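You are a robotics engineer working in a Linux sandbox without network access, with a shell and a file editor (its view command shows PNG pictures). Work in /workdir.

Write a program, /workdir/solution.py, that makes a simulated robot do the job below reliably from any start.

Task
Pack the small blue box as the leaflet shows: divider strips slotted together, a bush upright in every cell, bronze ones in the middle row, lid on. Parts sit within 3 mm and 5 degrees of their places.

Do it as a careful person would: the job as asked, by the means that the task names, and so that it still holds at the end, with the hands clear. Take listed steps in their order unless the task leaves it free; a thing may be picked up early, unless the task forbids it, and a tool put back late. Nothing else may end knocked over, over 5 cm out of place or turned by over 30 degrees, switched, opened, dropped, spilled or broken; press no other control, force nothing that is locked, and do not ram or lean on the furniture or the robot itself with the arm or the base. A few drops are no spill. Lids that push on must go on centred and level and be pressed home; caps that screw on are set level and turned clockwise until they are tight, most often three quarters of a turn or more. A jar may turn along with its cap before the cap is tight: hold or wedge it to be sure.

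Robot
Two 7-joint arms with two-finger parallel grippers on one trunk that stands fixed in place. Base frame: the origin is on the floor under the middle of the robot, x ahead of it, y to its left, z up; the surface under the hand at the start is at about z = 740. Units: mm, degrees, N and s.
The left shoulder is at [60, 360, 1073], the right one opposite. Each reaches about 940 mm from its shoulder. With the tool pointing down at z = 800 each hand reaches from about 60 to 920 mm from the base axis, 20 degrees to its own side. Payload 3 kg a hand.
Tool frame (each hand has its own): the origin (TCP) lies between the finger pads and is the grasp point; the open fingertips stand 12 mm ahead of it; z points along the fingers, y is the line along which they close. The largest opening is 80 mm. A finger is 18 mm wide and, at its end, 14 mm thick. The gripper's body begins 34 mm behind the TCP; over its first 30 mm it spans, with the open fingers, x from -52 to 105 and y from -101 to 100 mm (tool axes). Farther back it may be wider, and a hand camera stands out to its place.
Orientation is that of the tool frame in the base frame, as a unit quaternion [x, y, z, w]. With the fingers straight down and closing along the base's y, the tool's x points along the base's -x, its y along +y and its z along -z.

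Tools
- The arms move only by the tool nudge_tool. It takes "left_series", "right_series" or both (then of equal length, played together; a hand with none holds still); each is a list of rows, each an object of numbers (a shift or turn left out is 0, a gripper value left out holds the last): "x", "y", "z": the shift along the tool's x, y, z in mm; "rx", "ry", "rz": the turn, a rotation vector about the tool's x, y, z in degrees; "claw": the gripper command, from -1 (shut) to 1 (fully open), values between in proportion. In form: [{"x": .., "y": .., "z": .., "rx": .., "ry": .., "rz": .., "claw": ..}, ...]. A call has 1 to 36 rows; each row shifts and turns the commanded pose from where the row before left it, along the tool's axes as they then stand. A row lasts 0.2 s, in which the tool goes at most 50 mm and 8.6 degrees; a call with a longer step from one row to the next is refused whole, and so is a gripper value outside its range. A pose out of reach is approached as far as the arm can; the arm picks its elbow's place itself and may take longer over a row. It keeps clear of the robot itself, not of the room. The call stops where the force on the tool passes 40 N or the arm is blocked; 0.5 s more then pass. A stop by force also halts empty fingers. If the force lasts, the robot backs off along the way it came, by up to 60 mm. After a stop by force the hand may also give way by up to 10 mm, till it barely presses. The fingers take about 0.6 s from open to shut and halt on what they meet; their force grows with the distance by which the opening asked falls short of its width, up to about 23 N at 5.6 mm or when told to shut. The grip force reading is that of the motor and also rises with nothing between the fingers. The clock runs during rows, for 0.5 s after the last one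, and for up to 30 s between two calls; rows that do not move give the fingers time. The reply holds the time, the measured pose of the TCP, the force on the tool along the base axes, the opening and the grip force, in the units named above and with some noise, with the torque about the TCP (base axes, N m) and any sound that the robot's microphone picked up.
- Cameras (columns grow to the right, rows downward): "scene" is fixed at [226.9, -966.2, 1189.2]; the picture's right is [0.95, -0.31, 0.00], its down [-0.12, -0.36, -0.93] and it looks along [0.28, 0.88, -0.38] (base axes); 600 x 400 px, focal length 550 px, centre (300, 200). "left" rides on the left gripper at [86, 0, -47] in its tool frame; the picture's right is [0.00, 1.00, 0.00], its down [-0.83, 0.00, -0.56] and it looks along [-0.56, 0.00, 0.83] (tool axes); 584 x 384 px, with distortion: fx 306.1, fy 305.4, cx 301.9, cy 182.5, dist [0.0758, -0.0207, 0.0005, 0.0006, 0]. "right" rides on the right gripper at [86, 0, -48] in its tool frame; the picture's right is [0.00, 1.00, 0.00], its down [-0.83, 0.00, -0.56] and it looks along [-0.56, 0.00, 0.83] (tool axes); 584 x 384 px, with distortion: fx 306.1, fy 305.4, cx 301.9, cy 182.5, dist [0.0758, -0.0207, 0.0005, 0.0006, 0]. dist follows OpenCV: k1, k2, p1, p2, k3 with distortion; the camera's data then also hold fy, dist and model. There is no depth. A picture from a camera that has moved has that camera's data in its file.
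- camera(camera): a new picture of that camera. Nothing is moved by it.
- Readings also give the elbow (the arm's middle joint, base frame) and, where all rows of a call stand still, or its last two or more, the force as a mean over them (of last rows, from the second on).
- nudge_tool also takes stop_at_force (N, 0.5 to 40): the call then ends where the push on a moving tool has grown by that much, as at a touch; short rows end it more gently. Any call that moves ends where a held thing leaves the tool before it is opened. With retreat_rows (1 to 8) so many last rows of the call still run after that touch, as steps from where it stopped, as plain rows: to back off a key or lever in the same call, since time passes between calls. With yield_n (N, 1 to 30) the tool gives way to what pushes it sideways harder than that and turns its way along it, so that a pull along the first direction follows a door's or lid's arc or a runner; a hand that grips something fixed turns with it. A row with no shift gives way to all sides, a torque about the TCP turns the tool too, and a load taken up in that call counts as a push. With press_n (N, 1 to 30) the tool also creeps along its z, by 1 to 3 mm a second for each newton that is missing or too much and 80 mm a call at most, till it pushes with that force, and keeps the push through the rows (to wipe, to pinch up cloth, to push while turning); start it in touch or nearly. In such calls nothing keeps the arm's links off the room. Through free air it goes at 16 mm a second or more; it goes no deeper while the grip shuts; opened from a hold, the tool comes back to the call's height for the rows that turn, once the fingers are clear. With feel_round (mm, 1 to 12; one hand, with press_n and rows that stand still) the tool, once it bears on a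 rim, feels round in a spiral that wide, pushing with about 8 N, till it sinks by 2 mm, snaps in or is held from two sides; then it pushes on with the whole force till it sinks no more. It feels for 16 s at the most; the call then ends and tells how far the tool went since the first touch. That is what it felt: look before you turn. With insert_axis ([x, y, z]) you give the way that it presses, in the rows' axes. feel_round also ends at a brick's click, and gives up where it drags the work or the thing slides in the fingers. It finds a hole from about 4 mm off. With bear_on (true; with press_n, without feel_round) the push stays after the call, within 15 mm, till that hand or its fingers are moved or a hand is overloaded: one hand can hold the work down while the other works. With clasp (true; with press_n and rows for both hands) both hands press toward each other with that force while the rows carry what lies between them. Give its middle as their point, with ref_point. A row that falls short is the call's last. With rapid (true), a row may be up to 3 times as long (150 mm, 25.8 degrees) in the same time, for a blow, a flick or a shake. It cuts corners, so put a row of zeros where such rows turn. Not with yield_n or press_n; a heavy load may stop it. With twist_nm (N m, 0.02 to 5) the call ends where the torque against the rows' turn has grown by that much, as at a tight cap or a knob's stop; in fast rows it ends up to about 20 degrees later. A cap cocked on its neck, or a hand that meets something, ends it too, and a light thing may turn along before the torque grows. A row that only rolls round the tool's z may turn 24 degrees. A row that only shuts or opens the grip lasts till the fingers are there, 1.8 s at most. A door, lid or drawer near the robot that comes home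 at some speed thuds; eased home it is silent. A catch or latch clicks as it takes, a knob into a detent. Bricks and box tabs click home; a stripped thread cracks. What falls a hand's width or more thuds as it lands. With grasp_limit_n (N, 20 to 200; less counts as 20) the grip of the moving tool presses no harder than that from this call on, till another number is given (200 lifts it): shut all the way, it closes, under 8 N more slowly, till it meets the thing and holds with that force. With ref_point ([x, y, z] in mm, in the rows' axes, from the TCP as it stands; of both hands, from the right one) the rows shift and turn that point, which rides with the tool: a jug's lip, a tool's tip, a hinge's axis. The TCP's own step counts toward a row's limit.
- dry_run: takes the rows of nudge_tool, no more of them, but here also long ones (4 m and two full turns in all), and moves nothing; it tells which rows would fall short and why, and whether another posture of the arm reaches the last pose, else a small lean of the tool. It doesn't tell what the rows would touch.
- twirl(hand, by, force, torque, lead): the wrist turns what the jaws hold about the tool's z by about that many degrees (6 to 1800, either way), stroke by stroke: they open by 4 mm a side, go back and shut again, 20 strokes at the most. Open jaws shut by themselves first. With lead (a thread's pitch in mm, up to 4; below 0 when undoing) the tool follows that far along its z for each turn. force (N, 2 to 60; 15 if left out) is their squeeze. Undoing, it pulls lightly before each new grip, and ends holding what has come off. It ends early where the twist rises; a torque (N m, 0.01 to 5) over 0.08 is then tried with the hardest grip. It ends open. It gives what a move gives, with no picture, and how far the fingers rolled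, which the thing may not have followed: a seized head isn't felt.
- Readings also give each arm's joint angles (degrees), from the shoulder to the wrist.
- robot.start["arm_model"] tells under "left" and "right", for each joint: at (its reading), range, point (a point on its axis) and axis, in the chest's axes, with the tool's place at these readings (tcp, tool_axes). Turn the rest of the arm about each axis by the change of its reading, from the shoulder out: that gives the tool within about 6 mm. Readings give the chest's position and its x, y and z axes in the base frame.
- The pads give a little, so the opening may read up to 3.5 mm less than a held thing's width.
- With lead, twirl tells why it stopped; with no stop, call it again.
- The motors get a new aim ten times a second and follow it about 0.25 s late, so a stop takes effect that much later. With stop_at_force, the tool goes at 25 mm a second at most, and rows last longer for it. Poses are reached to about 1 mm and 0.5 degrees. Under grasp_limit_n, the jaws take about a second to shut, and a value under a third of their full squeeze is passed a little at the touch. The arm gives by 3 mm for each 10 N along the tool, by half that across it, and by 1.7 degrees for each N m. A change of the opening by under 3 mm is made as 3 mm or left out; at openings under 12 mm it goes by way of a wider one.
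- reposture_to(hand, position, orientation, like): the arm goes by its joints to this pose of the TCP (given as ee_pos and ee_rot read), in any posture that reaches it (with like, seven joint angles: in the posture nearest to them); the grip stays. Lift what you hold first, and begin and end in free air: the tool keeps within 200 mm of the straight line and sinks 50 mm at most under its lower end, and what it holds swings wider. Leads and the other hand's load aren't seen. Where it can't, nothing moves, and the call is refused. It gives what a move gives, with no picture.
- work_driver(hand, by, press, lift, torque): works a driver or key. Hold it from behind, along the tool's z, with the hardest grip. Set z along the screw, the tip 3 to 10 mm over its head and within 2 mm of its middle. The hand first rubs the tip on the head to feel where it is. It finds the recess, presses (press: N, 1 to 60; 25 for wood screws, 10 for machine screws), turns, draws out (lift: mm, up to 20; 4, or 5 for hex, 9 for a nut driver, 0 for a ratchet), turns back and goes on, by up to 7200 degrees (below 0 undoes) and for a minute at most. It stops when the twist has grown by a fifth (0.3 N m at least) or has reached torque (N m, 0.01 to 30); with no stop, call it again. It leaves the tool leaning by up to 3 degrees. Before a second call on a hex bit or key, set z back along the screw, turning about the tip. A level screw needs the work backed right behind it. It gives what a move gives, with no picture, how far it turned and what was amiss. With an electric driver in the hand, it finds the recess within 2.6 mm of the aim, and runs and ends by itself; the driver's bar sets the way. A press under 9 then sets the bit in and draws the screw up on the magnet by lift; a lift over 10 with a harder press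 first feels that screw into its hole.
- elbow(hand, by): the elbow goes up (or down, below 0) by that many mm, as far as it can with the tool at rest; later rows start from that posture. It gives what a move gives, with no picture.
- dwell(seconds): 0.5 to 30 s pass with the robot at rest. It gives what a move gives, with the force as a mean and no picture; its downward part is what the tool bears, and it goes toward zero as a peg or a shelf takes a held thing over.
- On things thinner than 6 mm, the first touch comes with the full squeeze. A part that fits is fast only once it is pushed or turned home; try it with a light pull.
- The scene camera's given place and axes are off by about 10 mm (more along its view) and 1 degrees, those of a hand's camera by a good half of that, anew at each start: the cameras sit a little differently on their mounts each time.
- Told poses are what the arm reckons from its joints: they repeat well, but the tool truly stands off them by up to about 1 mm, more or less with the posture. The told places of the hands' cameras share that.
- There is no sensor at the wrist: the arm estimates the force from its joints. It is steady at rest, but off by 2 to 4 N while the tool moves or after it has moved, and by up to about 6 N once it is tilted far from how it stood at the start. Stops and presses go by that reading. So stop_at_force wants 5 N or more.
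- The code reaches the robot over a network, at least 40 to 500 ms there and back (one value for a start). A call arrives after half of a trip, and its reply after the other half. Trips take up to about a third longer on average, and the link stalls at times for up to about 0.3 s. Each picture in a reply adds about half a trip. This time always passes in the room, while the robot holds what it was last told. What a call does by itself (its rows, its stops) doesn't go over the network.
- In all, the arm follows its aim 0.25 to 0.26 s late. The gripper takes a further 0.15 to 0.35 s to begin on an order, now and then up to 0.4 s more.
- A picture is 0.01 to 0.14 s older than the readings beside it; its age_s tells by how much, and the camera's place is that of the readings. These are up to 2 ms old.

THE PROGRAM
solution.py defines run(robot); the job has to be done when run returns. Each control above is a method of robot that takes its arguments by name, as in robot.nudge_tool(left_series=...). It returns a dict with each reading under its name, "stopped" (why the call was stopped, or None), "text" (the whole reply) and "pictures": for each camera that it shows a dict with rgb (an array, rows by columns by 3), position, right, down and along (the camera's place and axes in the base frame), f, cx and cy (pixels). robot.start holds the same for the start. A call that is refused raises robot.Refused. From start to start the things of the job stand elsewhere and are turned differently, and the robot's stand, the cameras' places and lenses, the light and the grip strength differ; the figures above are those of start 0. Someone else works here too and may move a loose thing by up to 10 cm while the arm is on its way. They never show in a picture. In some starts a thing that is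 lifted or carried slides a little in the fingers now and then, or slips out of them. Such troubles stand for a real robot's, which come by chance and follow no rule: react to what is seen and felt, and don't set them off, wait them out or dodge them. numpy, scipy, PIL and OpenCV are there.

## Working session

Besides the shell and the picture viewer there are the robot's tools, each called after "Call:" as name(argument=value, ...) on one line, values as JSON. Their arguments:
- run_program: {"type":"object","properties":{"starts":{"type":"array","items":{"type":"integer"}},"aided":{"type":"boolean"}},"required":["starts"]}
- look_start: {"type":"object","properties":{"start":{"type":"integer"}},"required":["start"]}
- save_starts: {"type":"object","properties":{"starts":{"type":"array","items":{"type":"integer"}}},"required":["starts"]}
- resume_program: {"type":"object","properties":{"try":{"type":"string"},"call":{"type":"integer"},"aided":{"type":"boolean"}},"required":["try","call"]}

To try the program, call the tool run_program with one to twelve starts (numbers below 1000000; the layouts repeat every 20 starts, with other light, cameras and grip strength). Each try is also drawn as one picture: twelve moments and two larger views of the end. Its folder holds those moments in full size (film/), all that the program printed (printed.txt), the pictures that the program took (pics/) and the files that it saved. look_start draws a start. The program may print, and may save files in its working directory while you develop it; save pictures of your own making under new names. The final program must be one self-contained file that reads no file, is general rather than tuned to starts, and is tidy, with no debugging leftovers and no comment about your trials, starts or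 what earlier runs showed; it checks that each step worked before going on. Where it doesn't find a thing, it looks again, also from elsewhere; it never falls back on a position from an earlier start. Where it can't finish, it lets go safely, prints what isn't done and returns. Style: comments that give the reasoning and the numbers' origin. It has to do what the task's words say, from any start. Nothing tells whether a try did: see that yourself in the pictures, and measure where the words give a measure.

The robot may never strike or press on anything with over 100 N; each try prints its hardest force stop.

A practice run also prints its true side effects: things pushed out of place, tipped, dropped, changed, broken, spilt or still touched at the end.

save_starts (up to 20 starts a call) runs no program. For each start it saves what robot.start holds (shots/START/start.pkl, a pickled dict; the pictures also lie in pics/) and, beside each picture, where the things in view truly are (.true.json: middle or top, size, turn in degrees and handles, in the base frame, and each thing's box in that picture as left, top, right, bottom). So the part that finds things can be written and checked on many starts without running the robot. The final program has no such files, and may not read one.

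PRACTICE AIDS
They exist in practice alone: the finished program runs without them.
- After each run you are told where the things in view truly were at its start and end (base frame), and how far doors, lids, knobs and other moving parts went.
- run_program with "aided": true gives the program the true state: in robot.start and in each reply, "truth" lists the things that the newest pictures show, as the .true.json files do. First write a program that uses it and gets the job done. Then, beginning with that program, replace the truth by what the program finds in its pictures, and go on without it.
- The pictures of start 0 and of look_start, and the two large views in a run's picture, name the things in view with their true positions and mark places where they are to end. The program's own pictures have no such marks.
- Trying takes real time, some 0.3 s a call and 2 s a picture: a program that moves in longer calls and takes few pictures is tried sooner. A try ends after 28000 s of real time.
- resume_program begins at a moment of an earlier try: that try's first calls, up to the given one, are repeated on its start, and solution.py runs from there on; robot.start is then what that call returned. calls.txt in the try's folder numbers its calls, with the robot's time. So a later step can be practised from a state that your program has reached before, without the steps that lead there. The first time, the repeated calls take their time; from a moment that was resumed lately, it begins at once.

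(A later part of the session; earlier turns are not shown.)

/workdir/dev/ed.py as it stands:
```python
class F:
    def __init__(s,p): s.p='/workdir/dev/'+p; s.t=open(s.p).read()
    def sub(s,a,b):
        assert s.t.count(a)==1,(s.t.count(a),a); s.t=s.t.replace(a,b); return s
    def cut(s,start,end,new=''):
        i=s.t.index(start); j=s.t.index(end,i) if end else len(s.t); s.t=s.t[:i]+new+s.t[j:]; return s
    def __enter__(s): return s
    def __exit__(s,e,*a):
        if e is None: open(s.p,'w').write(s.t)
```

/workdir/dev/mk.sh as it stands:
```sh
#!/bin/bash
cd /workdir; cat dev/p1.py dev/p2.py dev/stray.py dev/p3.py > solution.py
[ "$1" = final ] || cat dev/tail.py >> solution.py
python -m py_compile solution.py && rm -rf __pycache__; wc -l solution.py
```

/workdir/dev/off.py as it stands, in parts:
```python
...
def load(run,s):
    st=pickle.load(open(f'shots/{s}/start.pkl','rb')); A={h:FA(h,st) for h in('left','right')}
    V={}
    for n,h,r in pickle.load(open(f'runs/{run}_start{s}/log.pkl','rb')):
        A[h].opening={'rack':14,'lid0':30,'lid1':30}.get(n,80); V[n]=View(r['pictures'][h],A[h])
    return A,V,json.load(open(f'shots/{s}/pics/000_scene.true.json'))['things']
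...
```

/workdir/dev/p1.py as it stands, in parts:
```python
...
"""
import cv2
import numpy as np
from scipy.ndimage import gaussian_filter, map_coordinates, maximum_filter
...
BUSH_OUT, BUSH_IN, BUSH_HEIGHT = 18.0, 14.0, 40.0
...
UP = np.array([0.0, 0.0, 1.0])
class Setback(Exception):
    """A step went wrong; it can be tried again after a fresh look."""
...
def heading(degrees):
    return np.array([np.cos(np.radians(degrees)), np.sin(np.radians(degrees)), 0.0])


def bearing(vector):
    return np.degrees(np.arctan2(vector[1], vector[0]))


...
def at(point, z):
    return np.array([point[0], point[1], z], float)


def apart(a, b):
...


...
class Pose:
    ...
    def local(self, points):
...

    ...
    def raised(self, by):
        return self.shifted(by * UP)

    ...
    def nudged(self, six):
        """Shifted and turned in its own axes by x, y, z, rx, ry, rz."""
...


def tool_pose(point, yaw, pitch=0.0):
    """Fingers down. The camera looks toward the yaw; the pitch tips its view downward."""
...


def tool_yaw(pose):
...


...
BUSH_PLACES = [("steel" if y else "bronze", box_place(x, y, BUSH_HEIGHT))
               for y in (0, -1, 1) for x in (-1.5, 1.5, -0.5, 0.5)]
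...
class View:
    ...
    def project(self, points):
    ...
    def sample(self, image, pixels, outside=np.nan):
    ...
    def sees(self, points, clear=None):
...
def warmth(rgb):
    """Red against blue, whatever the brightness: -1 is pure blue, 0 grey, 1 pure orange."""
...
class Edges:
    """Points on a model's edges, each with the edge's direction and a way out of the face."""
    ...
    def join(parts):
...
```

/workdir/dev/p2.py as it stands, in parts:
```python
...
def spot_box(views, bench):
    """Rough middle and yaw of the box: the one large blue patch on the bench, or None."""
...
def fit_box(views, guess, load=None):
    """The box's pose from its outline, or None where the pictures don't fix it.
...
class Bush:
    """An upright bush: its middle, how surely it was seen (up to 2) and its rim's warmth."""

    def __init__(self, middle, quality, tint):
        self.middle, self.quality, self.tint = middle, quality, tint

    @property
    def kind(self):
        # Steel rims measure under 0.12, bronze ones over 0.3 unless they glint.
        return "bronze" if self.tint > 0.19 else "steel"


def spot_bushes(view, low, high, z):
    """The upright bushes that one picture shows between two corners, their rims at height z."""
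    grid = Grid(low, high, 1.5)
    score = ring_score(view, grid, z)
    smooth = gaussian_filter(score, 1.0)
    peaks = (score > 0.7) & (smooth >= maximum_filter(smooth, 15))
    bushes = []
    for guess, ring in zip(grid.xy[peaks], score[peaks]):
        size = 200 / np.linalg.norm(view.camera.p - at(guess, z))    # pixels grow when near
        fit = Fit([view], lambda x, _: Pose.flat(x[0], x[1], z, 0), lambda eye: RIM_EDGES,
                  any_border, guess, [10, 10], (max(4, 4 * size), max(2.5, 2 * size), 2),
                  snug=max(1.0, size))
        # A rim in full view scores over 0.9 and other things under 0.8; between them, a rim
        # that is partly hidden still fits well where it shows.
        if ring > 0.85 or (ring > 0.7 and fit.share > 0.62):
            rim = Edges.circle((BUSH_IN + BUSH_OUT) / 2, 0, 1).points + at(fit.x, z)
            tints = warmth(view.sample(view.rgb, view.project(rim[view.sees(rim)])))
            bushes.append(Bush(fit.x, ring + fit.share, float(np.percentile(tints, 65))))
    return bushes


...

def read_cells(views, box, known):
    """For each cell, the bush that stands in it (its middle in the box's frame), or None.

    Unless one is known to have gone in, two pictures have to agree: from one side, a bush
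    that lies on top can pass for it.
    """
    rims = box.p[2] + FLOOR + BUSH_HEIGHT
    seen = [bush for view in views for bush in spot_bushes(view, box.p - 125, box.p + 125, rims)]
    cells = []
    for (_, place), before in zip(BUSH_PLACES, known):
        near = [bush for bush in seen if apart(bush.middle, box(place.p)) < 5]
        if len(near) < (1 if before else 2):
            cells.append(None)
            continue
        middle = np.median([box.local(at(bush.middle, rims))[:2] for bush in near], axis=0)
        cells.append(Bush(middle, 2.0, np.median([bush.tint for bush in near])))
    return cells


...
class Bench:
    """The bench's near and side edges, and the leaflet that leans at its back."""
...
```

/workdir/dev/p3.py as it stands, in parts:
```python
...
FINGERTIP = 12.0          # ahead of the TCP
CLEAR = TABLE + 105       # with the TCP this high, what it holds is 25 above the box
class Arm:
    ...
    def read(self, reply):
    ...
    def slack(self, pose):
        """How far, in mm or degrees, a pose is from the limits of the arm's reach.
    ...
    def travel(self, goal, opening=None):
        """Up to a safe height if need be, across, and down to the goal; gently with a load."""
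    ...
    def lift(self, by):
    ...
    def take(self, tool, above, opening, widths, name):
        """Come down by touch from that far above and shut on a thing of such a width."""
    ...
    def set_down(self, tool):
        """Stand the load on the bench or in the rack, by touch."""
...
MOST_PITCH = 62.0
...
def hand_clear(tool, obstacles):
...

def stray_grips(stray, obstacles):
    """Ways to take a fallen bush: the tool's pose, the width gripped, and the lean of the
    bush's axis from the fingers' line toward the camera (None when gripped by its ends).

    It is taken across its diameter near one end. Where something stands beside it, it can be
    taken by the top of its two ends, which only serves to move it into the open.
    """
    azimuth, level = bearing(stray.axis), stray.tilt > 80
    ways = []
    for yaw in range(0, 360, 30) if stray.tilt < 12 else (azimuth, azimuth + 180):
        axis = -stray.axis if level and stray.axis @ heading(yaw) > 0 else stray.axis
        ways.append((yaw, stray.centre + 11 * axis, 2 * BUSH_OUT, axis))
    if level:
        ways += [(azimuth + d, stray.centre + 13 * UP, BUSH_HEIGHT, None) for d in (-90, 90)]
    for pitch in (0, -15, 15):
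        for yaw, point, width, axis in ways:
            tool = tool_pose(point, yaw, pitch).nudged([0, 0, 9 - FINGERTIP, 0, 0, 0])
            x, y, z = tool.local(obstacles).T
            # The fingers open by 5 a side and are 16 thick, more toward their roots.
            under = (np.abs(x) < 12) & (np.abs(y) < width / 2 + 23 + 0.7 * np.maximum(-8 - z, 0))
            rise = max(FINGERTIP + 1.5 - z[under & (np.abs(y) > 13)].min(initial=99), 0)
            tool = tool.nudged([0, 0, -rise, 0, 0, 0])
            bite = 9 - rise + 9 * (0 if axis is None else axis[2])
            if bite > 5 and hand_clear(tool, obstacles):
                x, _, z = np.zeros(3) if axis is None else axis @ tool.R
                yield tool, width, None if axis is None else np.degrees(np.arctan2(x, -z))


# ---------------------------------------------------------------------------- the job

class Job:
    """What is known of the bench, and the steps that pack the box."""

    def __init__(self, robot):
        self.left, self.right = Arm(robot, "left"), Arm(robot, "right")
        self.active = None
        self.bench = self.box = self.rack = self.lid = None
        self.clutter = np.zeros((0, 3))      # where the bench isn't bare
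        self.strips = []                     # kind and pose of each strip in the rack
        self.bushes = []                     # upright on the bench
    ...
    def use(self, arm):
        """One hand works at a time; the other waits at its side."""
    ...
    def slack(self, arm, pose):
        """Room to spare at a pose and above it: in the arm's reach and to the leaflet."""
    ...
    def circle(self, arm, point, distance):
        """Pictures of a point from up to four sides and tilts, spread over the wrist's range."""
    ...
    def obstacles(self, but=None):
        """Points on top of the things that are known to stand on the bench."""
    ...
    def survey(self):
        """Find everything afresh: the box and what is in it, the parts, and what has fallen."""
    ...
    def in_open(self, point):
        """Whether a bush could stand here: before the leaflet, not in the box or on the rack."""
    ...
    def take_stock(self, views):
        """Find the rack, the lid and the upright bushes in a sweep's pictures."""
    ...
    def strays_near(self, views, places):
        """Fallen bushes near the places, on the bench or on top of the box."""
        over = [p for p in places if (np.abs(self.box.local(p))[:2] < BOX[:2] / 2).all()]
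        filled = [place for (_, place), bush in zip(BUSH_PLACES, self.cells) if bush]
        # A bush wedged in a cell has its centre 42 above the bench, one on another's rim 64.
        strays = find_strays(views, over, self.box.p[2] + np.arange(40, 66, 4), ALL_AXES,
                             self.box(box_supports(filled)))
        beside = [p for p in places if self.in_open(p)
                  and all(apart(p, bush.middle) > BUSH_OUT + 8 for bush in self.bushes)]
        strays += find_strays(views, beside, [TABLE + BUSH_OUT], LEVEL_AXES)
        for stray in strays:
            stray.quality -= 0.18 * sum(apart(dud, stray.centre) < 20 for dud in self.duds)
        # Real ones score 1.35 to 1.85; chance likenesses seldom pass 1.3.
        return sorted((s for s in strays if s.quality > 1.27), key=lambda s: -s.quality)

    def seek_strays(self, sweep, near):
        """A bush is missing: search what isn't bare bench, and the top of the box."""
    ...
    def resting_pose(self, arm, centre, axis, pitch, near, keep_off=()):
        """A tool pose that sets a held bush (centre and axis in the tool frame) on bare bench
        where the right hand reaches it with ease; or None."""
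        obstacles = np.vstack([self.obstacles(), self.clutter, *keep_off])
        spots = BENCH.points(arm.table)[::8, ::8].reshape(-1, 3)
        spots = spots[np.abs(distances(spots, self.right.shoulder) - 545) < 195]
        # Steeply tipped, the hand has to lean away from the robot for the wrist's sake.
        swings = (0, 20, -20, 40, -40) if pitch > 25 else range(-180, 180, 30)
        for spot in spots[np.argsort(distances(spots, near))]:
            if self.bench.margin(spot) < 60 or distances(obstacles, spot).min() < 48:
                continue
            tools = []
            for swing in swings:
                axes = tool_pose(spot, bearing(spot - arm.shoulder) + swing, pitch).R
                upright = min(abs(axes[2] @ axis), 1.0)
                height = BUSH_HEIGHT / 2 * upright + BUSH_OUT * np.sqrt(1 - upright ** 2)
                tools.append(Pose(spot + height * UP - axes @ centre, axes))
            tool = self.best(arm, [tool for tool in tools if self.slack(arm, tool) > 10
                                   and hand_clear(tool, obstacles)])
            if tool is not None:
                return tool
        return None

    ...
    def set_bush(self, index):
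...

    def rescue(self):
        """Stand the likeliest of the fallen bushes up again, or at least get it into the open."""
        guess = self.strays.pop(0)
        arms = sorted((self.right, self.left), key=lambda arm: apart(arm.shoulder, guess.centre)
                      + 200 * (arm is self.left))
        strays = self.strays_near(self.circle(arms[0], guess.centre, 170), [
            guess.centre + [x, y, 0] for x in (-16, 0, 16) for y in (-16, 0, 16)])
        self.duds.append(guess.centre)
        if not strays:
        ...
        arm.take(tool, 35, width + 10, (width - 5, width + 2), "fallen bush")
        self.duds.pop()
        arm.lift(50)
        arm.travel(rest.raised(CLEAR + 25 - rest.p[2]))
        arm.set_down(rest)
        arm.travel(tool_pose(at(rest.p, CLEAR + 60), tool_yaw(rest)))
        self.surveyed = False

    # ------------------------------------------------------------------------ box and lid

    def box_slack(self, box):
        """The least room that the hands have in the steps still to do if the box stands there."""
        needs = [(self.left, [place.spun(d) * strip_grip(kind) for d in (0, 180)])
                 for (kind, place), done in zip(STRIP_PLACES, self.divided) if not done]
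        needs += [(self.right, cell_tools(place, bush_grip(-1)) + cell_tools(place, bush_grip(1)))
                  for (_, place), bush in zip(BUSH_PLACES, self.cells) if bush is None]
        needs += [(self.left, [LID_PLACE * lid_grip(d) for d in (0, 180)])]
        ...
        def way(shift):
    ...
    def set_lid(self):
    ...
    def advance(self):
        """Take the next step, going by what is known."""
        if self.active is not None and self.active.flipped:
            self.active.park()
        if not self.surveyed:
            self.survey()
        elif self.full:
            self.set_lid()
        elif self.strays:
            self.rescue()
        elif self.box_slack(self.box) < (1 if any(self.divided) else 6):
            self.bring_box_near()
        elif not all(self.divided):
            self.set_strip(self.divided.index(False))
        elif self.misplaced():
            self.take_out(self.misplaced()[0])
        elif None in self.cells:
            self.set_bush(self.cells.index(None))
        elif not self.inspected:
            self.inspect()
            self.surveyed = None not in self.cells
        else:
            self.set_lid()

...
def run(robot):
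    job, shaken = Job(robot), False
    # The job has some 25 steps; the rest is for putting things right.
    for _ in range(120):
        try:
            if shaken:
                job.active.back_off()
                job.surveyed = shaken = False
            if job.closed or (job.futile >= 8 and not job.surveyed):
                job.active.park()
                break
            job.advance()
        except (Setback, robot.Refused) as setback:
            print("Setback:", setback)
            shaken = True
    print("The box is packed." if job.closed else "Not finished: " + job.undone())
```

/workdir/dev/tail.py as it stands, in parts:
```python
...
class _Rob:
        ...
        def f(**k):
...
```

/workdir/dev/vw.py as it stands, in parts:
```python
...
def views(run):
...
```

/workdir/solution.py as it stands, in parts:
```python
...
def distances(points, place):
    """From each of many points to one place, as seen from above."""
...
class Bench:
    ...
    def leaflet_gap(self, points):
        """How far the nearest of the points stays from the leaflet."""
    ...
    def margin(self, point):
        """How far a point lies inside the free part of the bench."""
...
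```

```bash
cd /workdir; sed -e 's/  */ /g; s/\. / /g' runs/014_start0/log.txt | cut -c1-210
```

```text
[ 400 -200 776.] -90 17 True 0.2 [ 11 0 -10 147 56 79 30.] every row is in reach
[ 400 -200 776.] -60 47 True 0.4 [ 11 11 -4 131 36 92 23.] every row is in reach
[ 400 -200 776.] -30 77 True 0.6 [ 18 18 -3 119 18 102 13.] every row is in reach
[ 400 -200 776.] 0 107 True 0.3 [ 25 21 0 115 0 106 0.] every row is in reach
[ 400 -200 776.] 30 137 True 0.5 [ 33 18 2 119 -18 103 -13.] every row is in reach
[ 400 -200 776.] 60 137 True 1.1 [ 35 11 9 131 -37 93 -22.] every row is in reach
[ 400 -200 776.] 90 107 True 1.0 [ 33 0 16 147 -56 78 -30.] every row is in reach
[ 400 -200 776.] 120 34 True 0.5 [ 21 -13 26 162 -78 57 -35.] every row is in reach
[ 400 -200 776.] 180 13 True 1.2 [ 74 -44 -70 170 -159 30 -60.] right hand would fall short: row 1 (row 1: the arm would meet the robot's body; short by 170.0 mm and 0.0 degrees; no clear posture reaches the la
[ 420 -450 776.] -90 17 True 2.2 [ 9 -1 -47 148 54 78 32.] every row is in reach
[ 420 -450 776.] -60 47 True 0.8 [ 3 13 -37 132 40 96 20.] every row is in reach
[ 420 -450 776.] -30 77 True 0.7 [ 8 21 -34 120 24 106 6.] every row is in reach
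[ 420 -450 776.] 0 107 True 0.3 [ 18 24 -34 116 7 107 -10.] every row is in reach
[ 420 -450 776.] 30 137 True 0.4 [ 29 21 -35 121 -11 99 -22.] every row is in reach
[ 420 -450 776.] 60 137 True 0.1 [ 34 12 -30 133 -32 89 -27.] every row is in reach
[ 420 -450 776.] 90 107 True 0.5 [ 34 -0 -24 147 -55 78 -30.] every row is in reach
[ 420 -450 776.] 120 30 True 0.6 [ 29 -13 -20 162 -83 66 -34.] every row is in reach
[ 420 -450 776.] 180 10 True 0.9 [ 31 -40 -65 170 -161 29 -54.] right hand would fall short: row 1 (row 1: the arm would meet the robot's body; short by 169.0 mm and 0.0 degrees; no clear posture reaches the la
[ 560 -250 776.] -90 17 True 20.3 [ -3 10 -1 129 62 69 26.] every row is in reach
[ 560 -250 776.] -60 47 True 4.9 [ -7 26 5 106 36 92 30.] every row is in reach
[ 560 -250 776.] -30 69 True 2.0 [ -1 38 6 86 18 112 21.] every row is in reach
[ 560 -250 776.] 0 45 True 0.4 [ 9 44 5 77 -2 121 2.] every row is in reach
[ 560 -250 776.] 30 69 True 0.6 [ 18 40 4 84 -22 115 -17.] every row is in reach
[ 560 -250 776.] 60 132 True 0.9 [ 22 30 7 103 -41 100 -30.] every row is in reach
[ 560 -250 776.] 90 107 True 1.2 [ 20 18 11 122 -61 82 -37.] every row is in reach
[ 560 -250 776.] 120 77 True 0.8 [ 12 7 15 139 -86 60 -38.] every row is in reach
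[ 560 -250 776.] 150 47 True 0.3 [ 3 1 15 146 -124 39 -31.] every row is in reach
[ 560 -250 776.] 180 17 True 0.9 [ -86 63 84 150 -156 43 -82.] right hand would fall short: row 1 (row 1: joint 5 at its end (1 is at the shoulder); short by 123.0 mm and 0.0 degrees; no clear posture reaches t
[ 560 -480 776.] -90 17 True 0.6 [-94 39 67 126 29 58 57.] every row is in reach
[ 560 -480 776.] -60 47 True 0.8 [-78 47 58 105 10 86 54.] every row is in reach
[ 560 -480 776.] -30 67 True 0.9 [-59 53 51 85 -3 111 42.] every row is in reach
[ 560 -480 776.] 0 43 True 0.3 [-44 55 45 74 -20 126 20.] every row is in reach
[ 560 -480 776.] 30 67 True 0.3 [-35 50 43 81 -38 125 -3.] every row is in reach
[ 560 -480 776.] 60 130 True 0.5 [-36 40 46 100 -56 114 -20.] every row is in reach
[ 560 -480 776.] 90 107 True 0.8 [-44 28 53 121 -73 96 -32.] every row is in reach
[ 560 -480 776.] 120 77 True 0.7 [-60 16 64 139 -93 71 -38.] every row is in reach
[ 560 -480 776.] 150 47 True 1.0 [ -91 7 83 147 -125 43 -35.] every row is in reach
[ 560 -480 776.] 180 17 True 0.4 [-109 47 86 148 -159 36 -64.] right hand would fall short: row 1 (row 1: joint 5 at its end (1 is at the shoulder); short by 124.0 mm and 0.0 degrees; no clear posture reaches t
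[ 680 -150 776.] -90 17 True 0.7 [-38 54 55 95 21 64 68.] every row is in reach
[ 680 -150 776.] 90 89 True 0.9 [ 6 44 37 90 -78 98 -44.] every row is in reach
[ 680 -150 776.] 120 77 True 1.0 [ -9 34 45 112 -98 75 -49.] every row is in reach
[ 680 -150 776.] 150 47 True 0.5 [ -28 30 54 123 -125 50 -52.] every row is in reach
[ 680 -150 776.] 180 17 True 0.3 [ -51 51 69 121 -152 31 -71.] right hand would fall short: row 1 (row 1: joint 2, 5 at its end (1 is at the shoulder); short by 66.0 mm and 1.0 degrees; no clear posture reaches
[ 690 -400 776.] -90 17 True 0.7 [-48 40 36 99 41 70 55.] every row is in reach
[ 690 -400 776.] -60 21 True 0.9 [-36 55 31 68 23 102 52.] every row is in reach
[ 690 -400 776.] 60 21 True 1.1 [ -1 53 18 66 -54 114 -38.] every row is in reach
[ 690 -400 776.] 90 107 True 0.5 [ -9 37 26 96 -71 92 -43.] every row is in reach
[ 690 -400 776.] 120 77 True 1.0 [-20 25 30 117 -91 67 -47.] every row is in reach
[ 690 -400 776.] 150 47 True 0.4 [ -30 19 31 126 -122 42 -43.] every row is in reach
[ 690 -400 776.] 180 17 True 1.0 [ -59 28 54 122 -163 23 -38.] right hand would fall short: row 1 (row 1: joint 2, 5 at its end (1 is at the shoulder); short by 77.0 mm and 1.0 degrees; no clear posture reaches
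[450 50 776.] -90 17 True 0.8 [-26 47 64 116 23 58 63.] every row is in reach
[450 50 776.] -60 47 True 0.6 [-9 53 54 92 10 90 56.] every row is in reach
[450 50 776.] -30 17 True 0.6 [ 10 62 47 65 -4 119 42.] every row is in reach
[450 50 776.] 30 17 True 0.4 [ 34 58 37 61 -43 132 -10.] every row is in reach
[450 50 776.] 60 82 True 0.7 [ 30 47 42 86 -60 117 -25.] every row is in reach
[450 50 776.] 90 107 True 0.4 [ 22 34 47 111 -75 97 -36.] every row is in reach
[450 50 776.] 120 77 True 0.8 [ 7 24 56 130 -96 74 -42.] every row is in reach
[450 50 776.] 150 47 True 0.4 [ -16 20 68 139 -126 50 -44.] every row is in reach
[450 50 776.] 180 17 True 0.6 [ -40 51 80 139 -156 36 -69.] right hand would fall short: row 1 (row 1: joint 5 at its end (1 is at the shoulder); short by 107.0 mm and 0.0 degrees; no clear posture reaches the 
[620 80 776.] -90 17 True 0.6 [-4 57 44 77 27 72 68.] every row is in reach
[620 80 776.] 90 36 True 0.4 [ 36 51 25 73 -75 96 -52.] every row is in reach
[620 80 776.] 120 77 True 1.0 [ 24 38 31 99 -94 70 -54.] every row is in reach
[620 80 776.] 150 47 True 0.8 [ 9 33 36 110 -120 44 -54.] every row is in reach
[620 80 776.] 180 17 True 1.1 [ -16 47 56 107 -150 23 -64.] right hand would fall short: row 1 (row 1: joint 5 at its end (1 is at the shoulder); short by 47.0 mm and 0.0 degrees; no clear posture reaches the l
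```

```bash
cd /workdir; python - <<'E'
exec(open('/workdir/dev/ed.py').read())
with F('p2.py') as f:
    f.sub('''    """An upright bush: its middle, how surely it was seen (up to 2) and its rim's warmth."""''',
          '''    """An upright bush: its middle, how surely it was seen (up to 2) and its warmth."""''')
    f.sub('''        # Steel rims measure under 0.12, bronze ones over 0.3 unless they glint.
        return "bronze" if self.tint > 0.19 else "steel"
''','''        # Steel mirrors the bench and measures up to 0.36; bronze measures 0.46 or more.
        return "bronze" if self.tint > 0.41 else "steel"
''')
    f.sub('''            rim = Edges.circle((BUSH_IN + BUSH_OUT) / 2, 0, 1).points + at(fit.x, z)
            tints = warmth(view.sample(view.rgb, view.project(rim[view.sees(rim)])))
            bushes.append(Bush(fit.x, ring + fit.share, float(np.percentile(tints, 65))))
''','''            # A rim may glint white, so its warmest parts count, and those of the bore too.
            top = np.vstack([Edges.circle(r, z, 1).points for r in (8, 10, 12, 14, 16, 17)])
            top += at(fit.x, 0)
            tints = warmth(view.sample(view.rgb, view.project(top[view.sees(top)])))
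            bushes.append(Bush(fit.x, ring + fit.share, np.percentile(tints, 90)))
''')
    f.cut('''    bushes = []
    for seen in sorted(sightings''','def read_cells','''    bushes = []
    for seen in sorted(sightings, key=lambda bush: -bush.quality):
        if all(apart(bush.middle, seen.middle) > 2 * BUSH_IN for bush in bushes):
            tints = [twin.tint for twin in sightings if apart(twin.middle, seen.middle) < 6]
            bushes.append(Bush(seen.middle, seen.quality, np.median(tints)))
    return bushes


''')
    f.sub('''        cells.append(Bush(middle, 2.0, np.median([bush.tint for bush in near])))
''','''        # With blue below them instead of the bench, both kinds measure 0.1 colder.
        cells.append(Bush(middle, 2.0, np.median([bush.tint for bush in near]) + 0.1))
''')
with F('p3.py') as f:
    f.cut('def stray_grips','# ---------------------------------------------------------------------------- the job','''def stray_grips(stray, obstacles):
    """Ways to take a fallen bush: the tool's pose, the width gripped, how far the fingertips
    pass the bush's widest part, and the hand's pitch that stands it up (None if none does).

    It is taken across its diameter near one end. Where something stands beside it, it can be
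    taken by the top of its two ends, which only serves to move it into the open.
    """
    azimuth, level = bearing(stray.axis), stray.tilt > 80
    ways = []
    for yaw in range(0, 360, 30) if stray.tilt < 12 else (azimuth, azimuth + 180):
        axis = -stray.axis if level and stray.axis @ heading(yaw) > 0 else stray.axis
        ways.append((yaw, stray.centre + 11 * axis, 2 * BUSH_OUT, axis))
    if level:
        ways += [(azimuth + d, stray.centre + 13 * UP, BUSH_HEIGHT, np.zeros(3)) for d in (-90, 90)]
    for pitch in (0, -15, 15):
        for yaw, point, width, axis in ways:
            tool = tool_pose(point, yaw, pitch).nudged([0, 0, 9 - FINGERTIP, 0, 0, 0])
            x, y, z = tool.local(obstacles).T
            # The fingers open by 5 a side and are 16 thick, more toward their roots.
            under = (np.abs(x) < 12) & (np.abs(y) < width / 2 + 23 + 0.7 * np.maximum(-8 - z, 0))
            rise = max(FINGERTIP + 1.5 - z[under & (np.abs(y) > 13)].min(initial=99), 0)
            tool, bite = tool.nudged([0, 0, -rise, 0, 0, 0]), 9 - rise + 9 * axis[2]
            # Friction still holds a round side a little short of its widest part.
            if bite > (-4 if axis.any() else 5) and hand_clear(tool, obstacles):
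                lean = np.degrees(np.arctan2(axis @ tool.R[:, 0], -axis @ tool.R[:, 2]))
                stands = axis.any() and -30 < lean < 96
                yield tool, width, bite, min(lean / 90, 1) * MOST_PITCH if stands else None


''')
    f.sub('''        # Steeply tipped, the hand has to lean away from the robot for the wrist's sake.
        swings = (0, 20, -20, 40, -40) if pitch > 25 else range(-180, 180, 30)
''','''        # Steeply tipped, the hand can't point away from the robot: the fifth joint would end.
        swings = np.arange(-60, 121 if pitch > 25 else 300, 20) * -arm.side
''')
    f.cut('    def rescue(self):','    # ------------------------------------------------------------------------ box and lid','''    def rescue_plans(self, stray, arms):
        """Arm, grip pose, width and resting pose for taking a fallen bush, the best first.

        Standing it up counts most, then a good bite and an upright hand.
        """
        options = []
        for tool, width, bite, pitch in stray_grips(stray, self.obstacles()):
            for arm in (arm for arm in arms if self.slack(arm, tool) > 0):
                merit = (10 * min(bite, 6) - 1000 * tool.R[2, 2] - 30 * arms.index(arm)
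                         + self.merit(arm, tool, self.slack(arm, tool)))
                options.append((merit, arm, tool, width, 0))
                if pitch is not None:
                    options.append((merit + 150, arm, tool, width, pitch))
        for _, arm, tool, width, pitch in sorted(options, key=lambda option: -option[0]):
            rest = self.resting_pose(arm, tool.local(stray.centre), stray.axis @ tool.R, pitch,
                                     stray.centre)
            if rest is not None:
                yield arm, tool, width, rest

    def rescue(self):
        """Stand the likeliest of the fallen bushes up again, or at least get it into the open."""
        guess = self.strays.pop(0).centre
        arms = sorted((self.right, self.left),
                      key=lambda arm: apart(arm.shoulder, guess) + 200 * (arm is self.left))
        strays = self.strays_near(self.circle(arms[0], guess, 170),
                                  [guess + [x, y, 0] for x in (-16, 0, 16) for y in (-16, 0, 16)])
        self.duds.append(guess)
        if not strays:
            return
        # Where a grip has failed before, the next best is taken.
        tries = sum(apart(dud, guess) < 20 for dud in self.duds)
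        plans = list(islice(self.rescue_plans(strays[0], arms), tries))
        if not plans:
            raise Setback("a fallen bush can't be got at")
        arm, tool, width, rest = plans[-1]
        self.use(arm).travel(tool.raised(60), width + 10)
        arm.take(tool, 35, width + 10, (width - 6, width + 2), "fallen bush")
        self.duds.pop()
        arm.lift(50)
        arm.travel(rest.raised(CLEAR + 25 - rest.p[2]))
        arm.set_down(rest)
        arm.travel(tool_pose(at(rest.p, CLEAR + 60), tool_yaw(rest)))
        self.surveyed = False

''')
    f.sub("stray.quality -= 0.18 *","stray.quality -= 0.08 *")
    f.sub('''        if not self.surveyed:
            self.survey()
        elif self.full:
            self.set_lid()
        elif self.strays:
            self.rescue()
''','''        # A bush that still can't be stood up or found mustn't hold up the others for good;
        # packing them also makes room on the bench.
        kinds = {bush.kind for bush in self.bushes if self.futile > PATIENCE / 2}
        empty = [index for index, bush in enumerate(self.cells) if bush is None]
        ready = [index for index in empty if BUSH_PLACES[index][0] in kinds]
        if not self.surveyed:
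            self.survey()
        elif self.full:
            self.set_lid()
        elif self.strays and not (ready and self.in_open(self.strays[0].centre)):
            self.rescue()
''')
    f.sub('''        elif None in self.cells:
            self.set_bush(self.cells.index(None))
''','''        elif empty:
            self.set_bush((ready or empty)[0])
''')
    f.sub("job.futile >= 8","job.futile >= PATIENCE")
    f.sub('''class Job:
''','''PATIENCE = 10             # fresh starts without a part going in, before the job is given up


class Job:
''')
with F('p1.py') as f:
    f.sub("import cv2\n","from itertools import islice\n\nimport cv2\n")
E
cat > dev/rebuild.py <<'E'
# offline: rebuild a Job's knowledge from a run's saved pictures
exec(open('dev/vw.py').read())
class FakeRobot:
    start=pickle.load(open('shots/0/start.pkl','rb'))
def job_at(V,i):
    """i: index of the first picture of a sweep"""
    job=Job(FakeRobot); sw=V[i:i+12]; assert all(v.who.startswith('sweep') for v in sw)
    job.bench=Bench(V[:12]); job.box=spot_box(V[:12],job.bench); job.take_stock(V[:12]); job.strips=[]
    job.box=fit_box(V[i+12:i+16],spot_box(sw,job.bench)); job.divided=[True]*5
    job.cells=read_cells(V[i+12:i+16],job.box,job.cells); job.take_stock(sw); job.right.aim=tool_pose([580,-300,900],0)
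    return job,sw,V[i+12:i+16]
E
cat > /tmp/t.py <<'E'
exec(open('dev/rebuild.py').read())
for run,idx in (('013_start33',(41,61,81,121,141,181)),('013_start20',(41,61,265,364,384))):
    V=views(run)
    for i in idx:
        if not (V[i].who.startswith('sweep') and not V[i-1].who.startswith('sweep')): print('no',i,[v.i for v in V if v.who.startswith('sweep') and not V[v.i-1].who.startswith('sweep')]); continue
        job,sw,near=job_at(V,i); t=time.time(); job.seek_strays(sw,near); t1=time.time()
        print(run,i,''.join(b.kind[0] for b in job.bushes),[(s.centre.round(),round(s.quality,2),round(s.tilt)) for s in job.strays])
        if job.strays:
            for arm,tool,w,rest in islice(job.rescue_plans(job.strays[0],[job.right,job.left]),2):
                print('    ',arm.name,w,tool.p,'pitch',np.degrees(np.arccos(-tool.R[2,2])).round(),'rest',rest.p,np.degrees(np.arccos(-rest.R[2,2])).round(),round(tool_yaw(rest)),'t',round(t1-t),round(time.time()-t1,1))
E
python /tmp/t.py
```

```text
013_start33 41 ssssssbbbbs [(array([ 650., -169.,  758.]), np.float64(1.42), 90)]
     right 36.0 [ 641.62 -162.73  761.3 ] pitch 0.0 rest [ 694.42 -602.55  777.24] 62.0 -261 t 13 0.6
     right 40.0 [ 650.45 -169.28  774.38] pitch 0.0 rest [ 694.   -104.    774.13] nan 2 t 13 1.0
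013_start33 61 sssbsbsbsbs [(array([ 705., -106.,  758.]), np.float64(1.45), 89)]
     right 40.0 [ 705.39 -105.84  774.29] pitch 0.0 rest [694.   -24.   774.23] nan 8 t 14 0.0
     right 40.0 [ 706.16 -105.94  774.19] pitch 15.0 rest [690.67 -24.46 773.78] nan 8 t 14 0.0
013_start33 81 ssssssbbbbs [(array([689., -25., 759.]), np.float64(1.52), 88)]
     right 40.0 [689.01 -24.69 775.09] pitch 0.0 rest [646.    40.   774.76] 0.0 34 t 11 0.0
     left 40.0 [689.01 -24.69 775.09] pitch 0.0 rest [646.    40.   774.76] 0.0 -9 t 11 0.0
013_start33 121 sssssbsbsbb [(array([647.,  40., 758.]), np.float64(1.48), 89)]
     right 36.0 [648.27  28.99 761.57] pitch 0.0 rest [ 661.3  -501.64  777.26] 61.0 -73 t 12 0.4
     right 40.0 [647.23  39.94 774.3 ] pitch 0.0 rest [694.   -24.   774.49] nan 8 t 12 0.8
013_start33 141 ssssssbbbsb [(array([693., -24., 758.]), np.float64(1.45), 90)]
     right 40.0 [693.21 -24.39 774.  ] pitch 0.0 rest [ 694.   -104.    774.03] nan 2 t 12 0.0
     left 40.0 [693.21 -24.39 774.  ] pitch 0.0 rest [646.    40.   774.03] 0.0 -9 t 12 0.0
013_start33 181 sssssbbsbbs [(array([ 693., -104.,  759.]), np.float64(1.48), 89)]
     right 40.0 [ 693.35 -104.24  774.57] pitch 0.0 rest [ 646.   -168.    774.28] 0.0 18 t 12 0.0
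     right 40.0 [ 694.12 -104.32  774.46] pitch 15.0 rest [ 642.8  -169.05  773.83] 0.0 18 t 12 0.1
013_start20 41 ssbsbsbssss [(array([ 423., -343.,  757.]), np.float64(1.73), 89)]
     right 40.0 [ 423.47 -342.73  772.68] pitch 0.0 rest [ 454.   -280.    774.19] 0.0 11 t 11 0.0
     right 40.0 [ 423.47 -342.73  772.68] pitch 0.0 rest [ 454.   -280.    774.19] 0.0 11 t 11 0.0
013_start20 61 bssssbsssbs [(array([ 455., -280.,  757.]), np.float64(1.78), 89)]
     right 36.0 [ 451.49 -290.34  759.58] pitch 0.0 rest [ 532.28 -277.92  777.25] 62.0 -50 t 11 0.0
     right 40.0 [ 454.9  -279.89  772.79] pitch 0.0 rest [ 518.   -312.    774.37] 0.0 6 t 11 0.5
013_start20 265 sss [(array([ 670., -103.,  758.]), np.float64(1.41), 90)]
     right 40.0 [ 669.84 -102.81  774.05] pitch 0.0 rest [ 614.   -152.    774.16] 0.0 21 t 10 0.0
     left 40.0 [ 669.84 -102.81  774.05] pitch 0.0 rest [ 614.   -152.    774.16] 0.0 -23 t 10 0.0
013_start20 364  [(array([500.,  47., 786.]), np.float64(1.63), 78)]
     right 36.0 [489.24  46.7  797.66] pitch 0.0 rest [ 520.81 -154.01  781.5 ] 54.0 -36 t 12 0.3
     left 36.0 [489.24  46.7  797.66] pitch 0.0 rest [422.06 -59.46 781.5 ] 54.0 -89 t 12 0.5
013_start20 384  [(array([500.,  46., 785.]), np.float64(1.72), 76), (array([ 533., -633.,  761.]), np.float64(1.39), 90)]
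     right 36.0 [488.9   46.33 796.9 ] pitch 0.0 rest [ 536.35 -137.63  781.22] 52.0 -35 t 13 0.3
     left 36.0 [488.9   46.33 796.9 ] pitch 0.0 rest [422.05 -58.86 781.22] 52.0 -89 t 13 0.4/tmp/t.py:10: RuntimeWarning: invalid value encountered in arccos
  print('    ',arm.name,w,tool.p,'pitch',np.degrees(np.arccos(-tool.R[2,2])).round(),'rest',rest.p,np.degrees(np.arccos(-rest.R[2,2])).round(),round(tool_yaw(rest)),'t',round(t1-t),round(time.time()-t1,1))
```

```bash
cd /workdir; python - <<'E'
exec(open('/workdir/dev/ed.py').read())
with F('p3.py') as f:
    f.sub('''            if self.bench.margin(spot) < 60 or distances(obstacles, spot).min() < 48:
                continue
''','''            # There has to be room to take it again, with the hand turned any way.
            if (self.bench.margin(spot) < 60 or self.bench.leaflet_gap(spot) < 95
                    or distances(obstacles, spot).min() < 48):
                continue
''')
E
python /tmp/t.py 2>&1 | grep -v '^ *print' | head -12; dev/mk.sh; cat dev/x_knock.py >> solution.py
```

```text
013_start33 41 ssssssbbbbs [(array([ 650., -169.,  758.]), np.float64(1.42), 90)]
     right 36.0 [ 641.62 -162.73  761.3 ] pitch 0.0 rest [ 694.42 -602.55  777.24] 62.0 -261 t 13 0.6
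     right 40.0 [ 650.45 -169.28  774.38] pitch 0.0 rest [662.     8.   774.13] 0.0 31 t 13 1.0
013_start33 61 sssbsbsbsbs [(array([ 705., -106.,  758.]), np.float64(1.45), 89)]
     right 40.0 [ 705.39 -105.84  774.29] pitch 0.0 rest [ 646.   -168.    774.23] 0.0 18 t 13 0.0
     right 40.0 [ 706.16 -105.94  774.19] pitch 15.0 rest [ 642.8  -169.05  773.78] 0.0 18 t 13 0.0
013_start33 81 ssssssbbbbs [(array([689., -25., 759.]), np.float64(1.52), 88)]
     right 40.0 [689.01 -24.69 775.09] pitch 0.0 rest [646.    40.   774.76] 0.0 34 t 13 0.0
     left 40.0 [689.01 -24.69 775.09] pitch 0.0 rest [646.    40.   774.76] 0.0 -9 t 13 0.0
013_start33 121 sssssbsbsbb [(array([647.,  40., 758.]), np.float64(1.48), 89)]
     right 36.0 [648.27  28.99 761.57] pitch 0.0 rest [ 661.3  -501.64  777.26] 61.0 -73 t 14 0.4
     right 40.0 [647.23  39.94 774.3 ] pitch 0.0 rest [ 646.   -168.    774.49] 0.0 18 t 14 0.8
1880 solution.py
```

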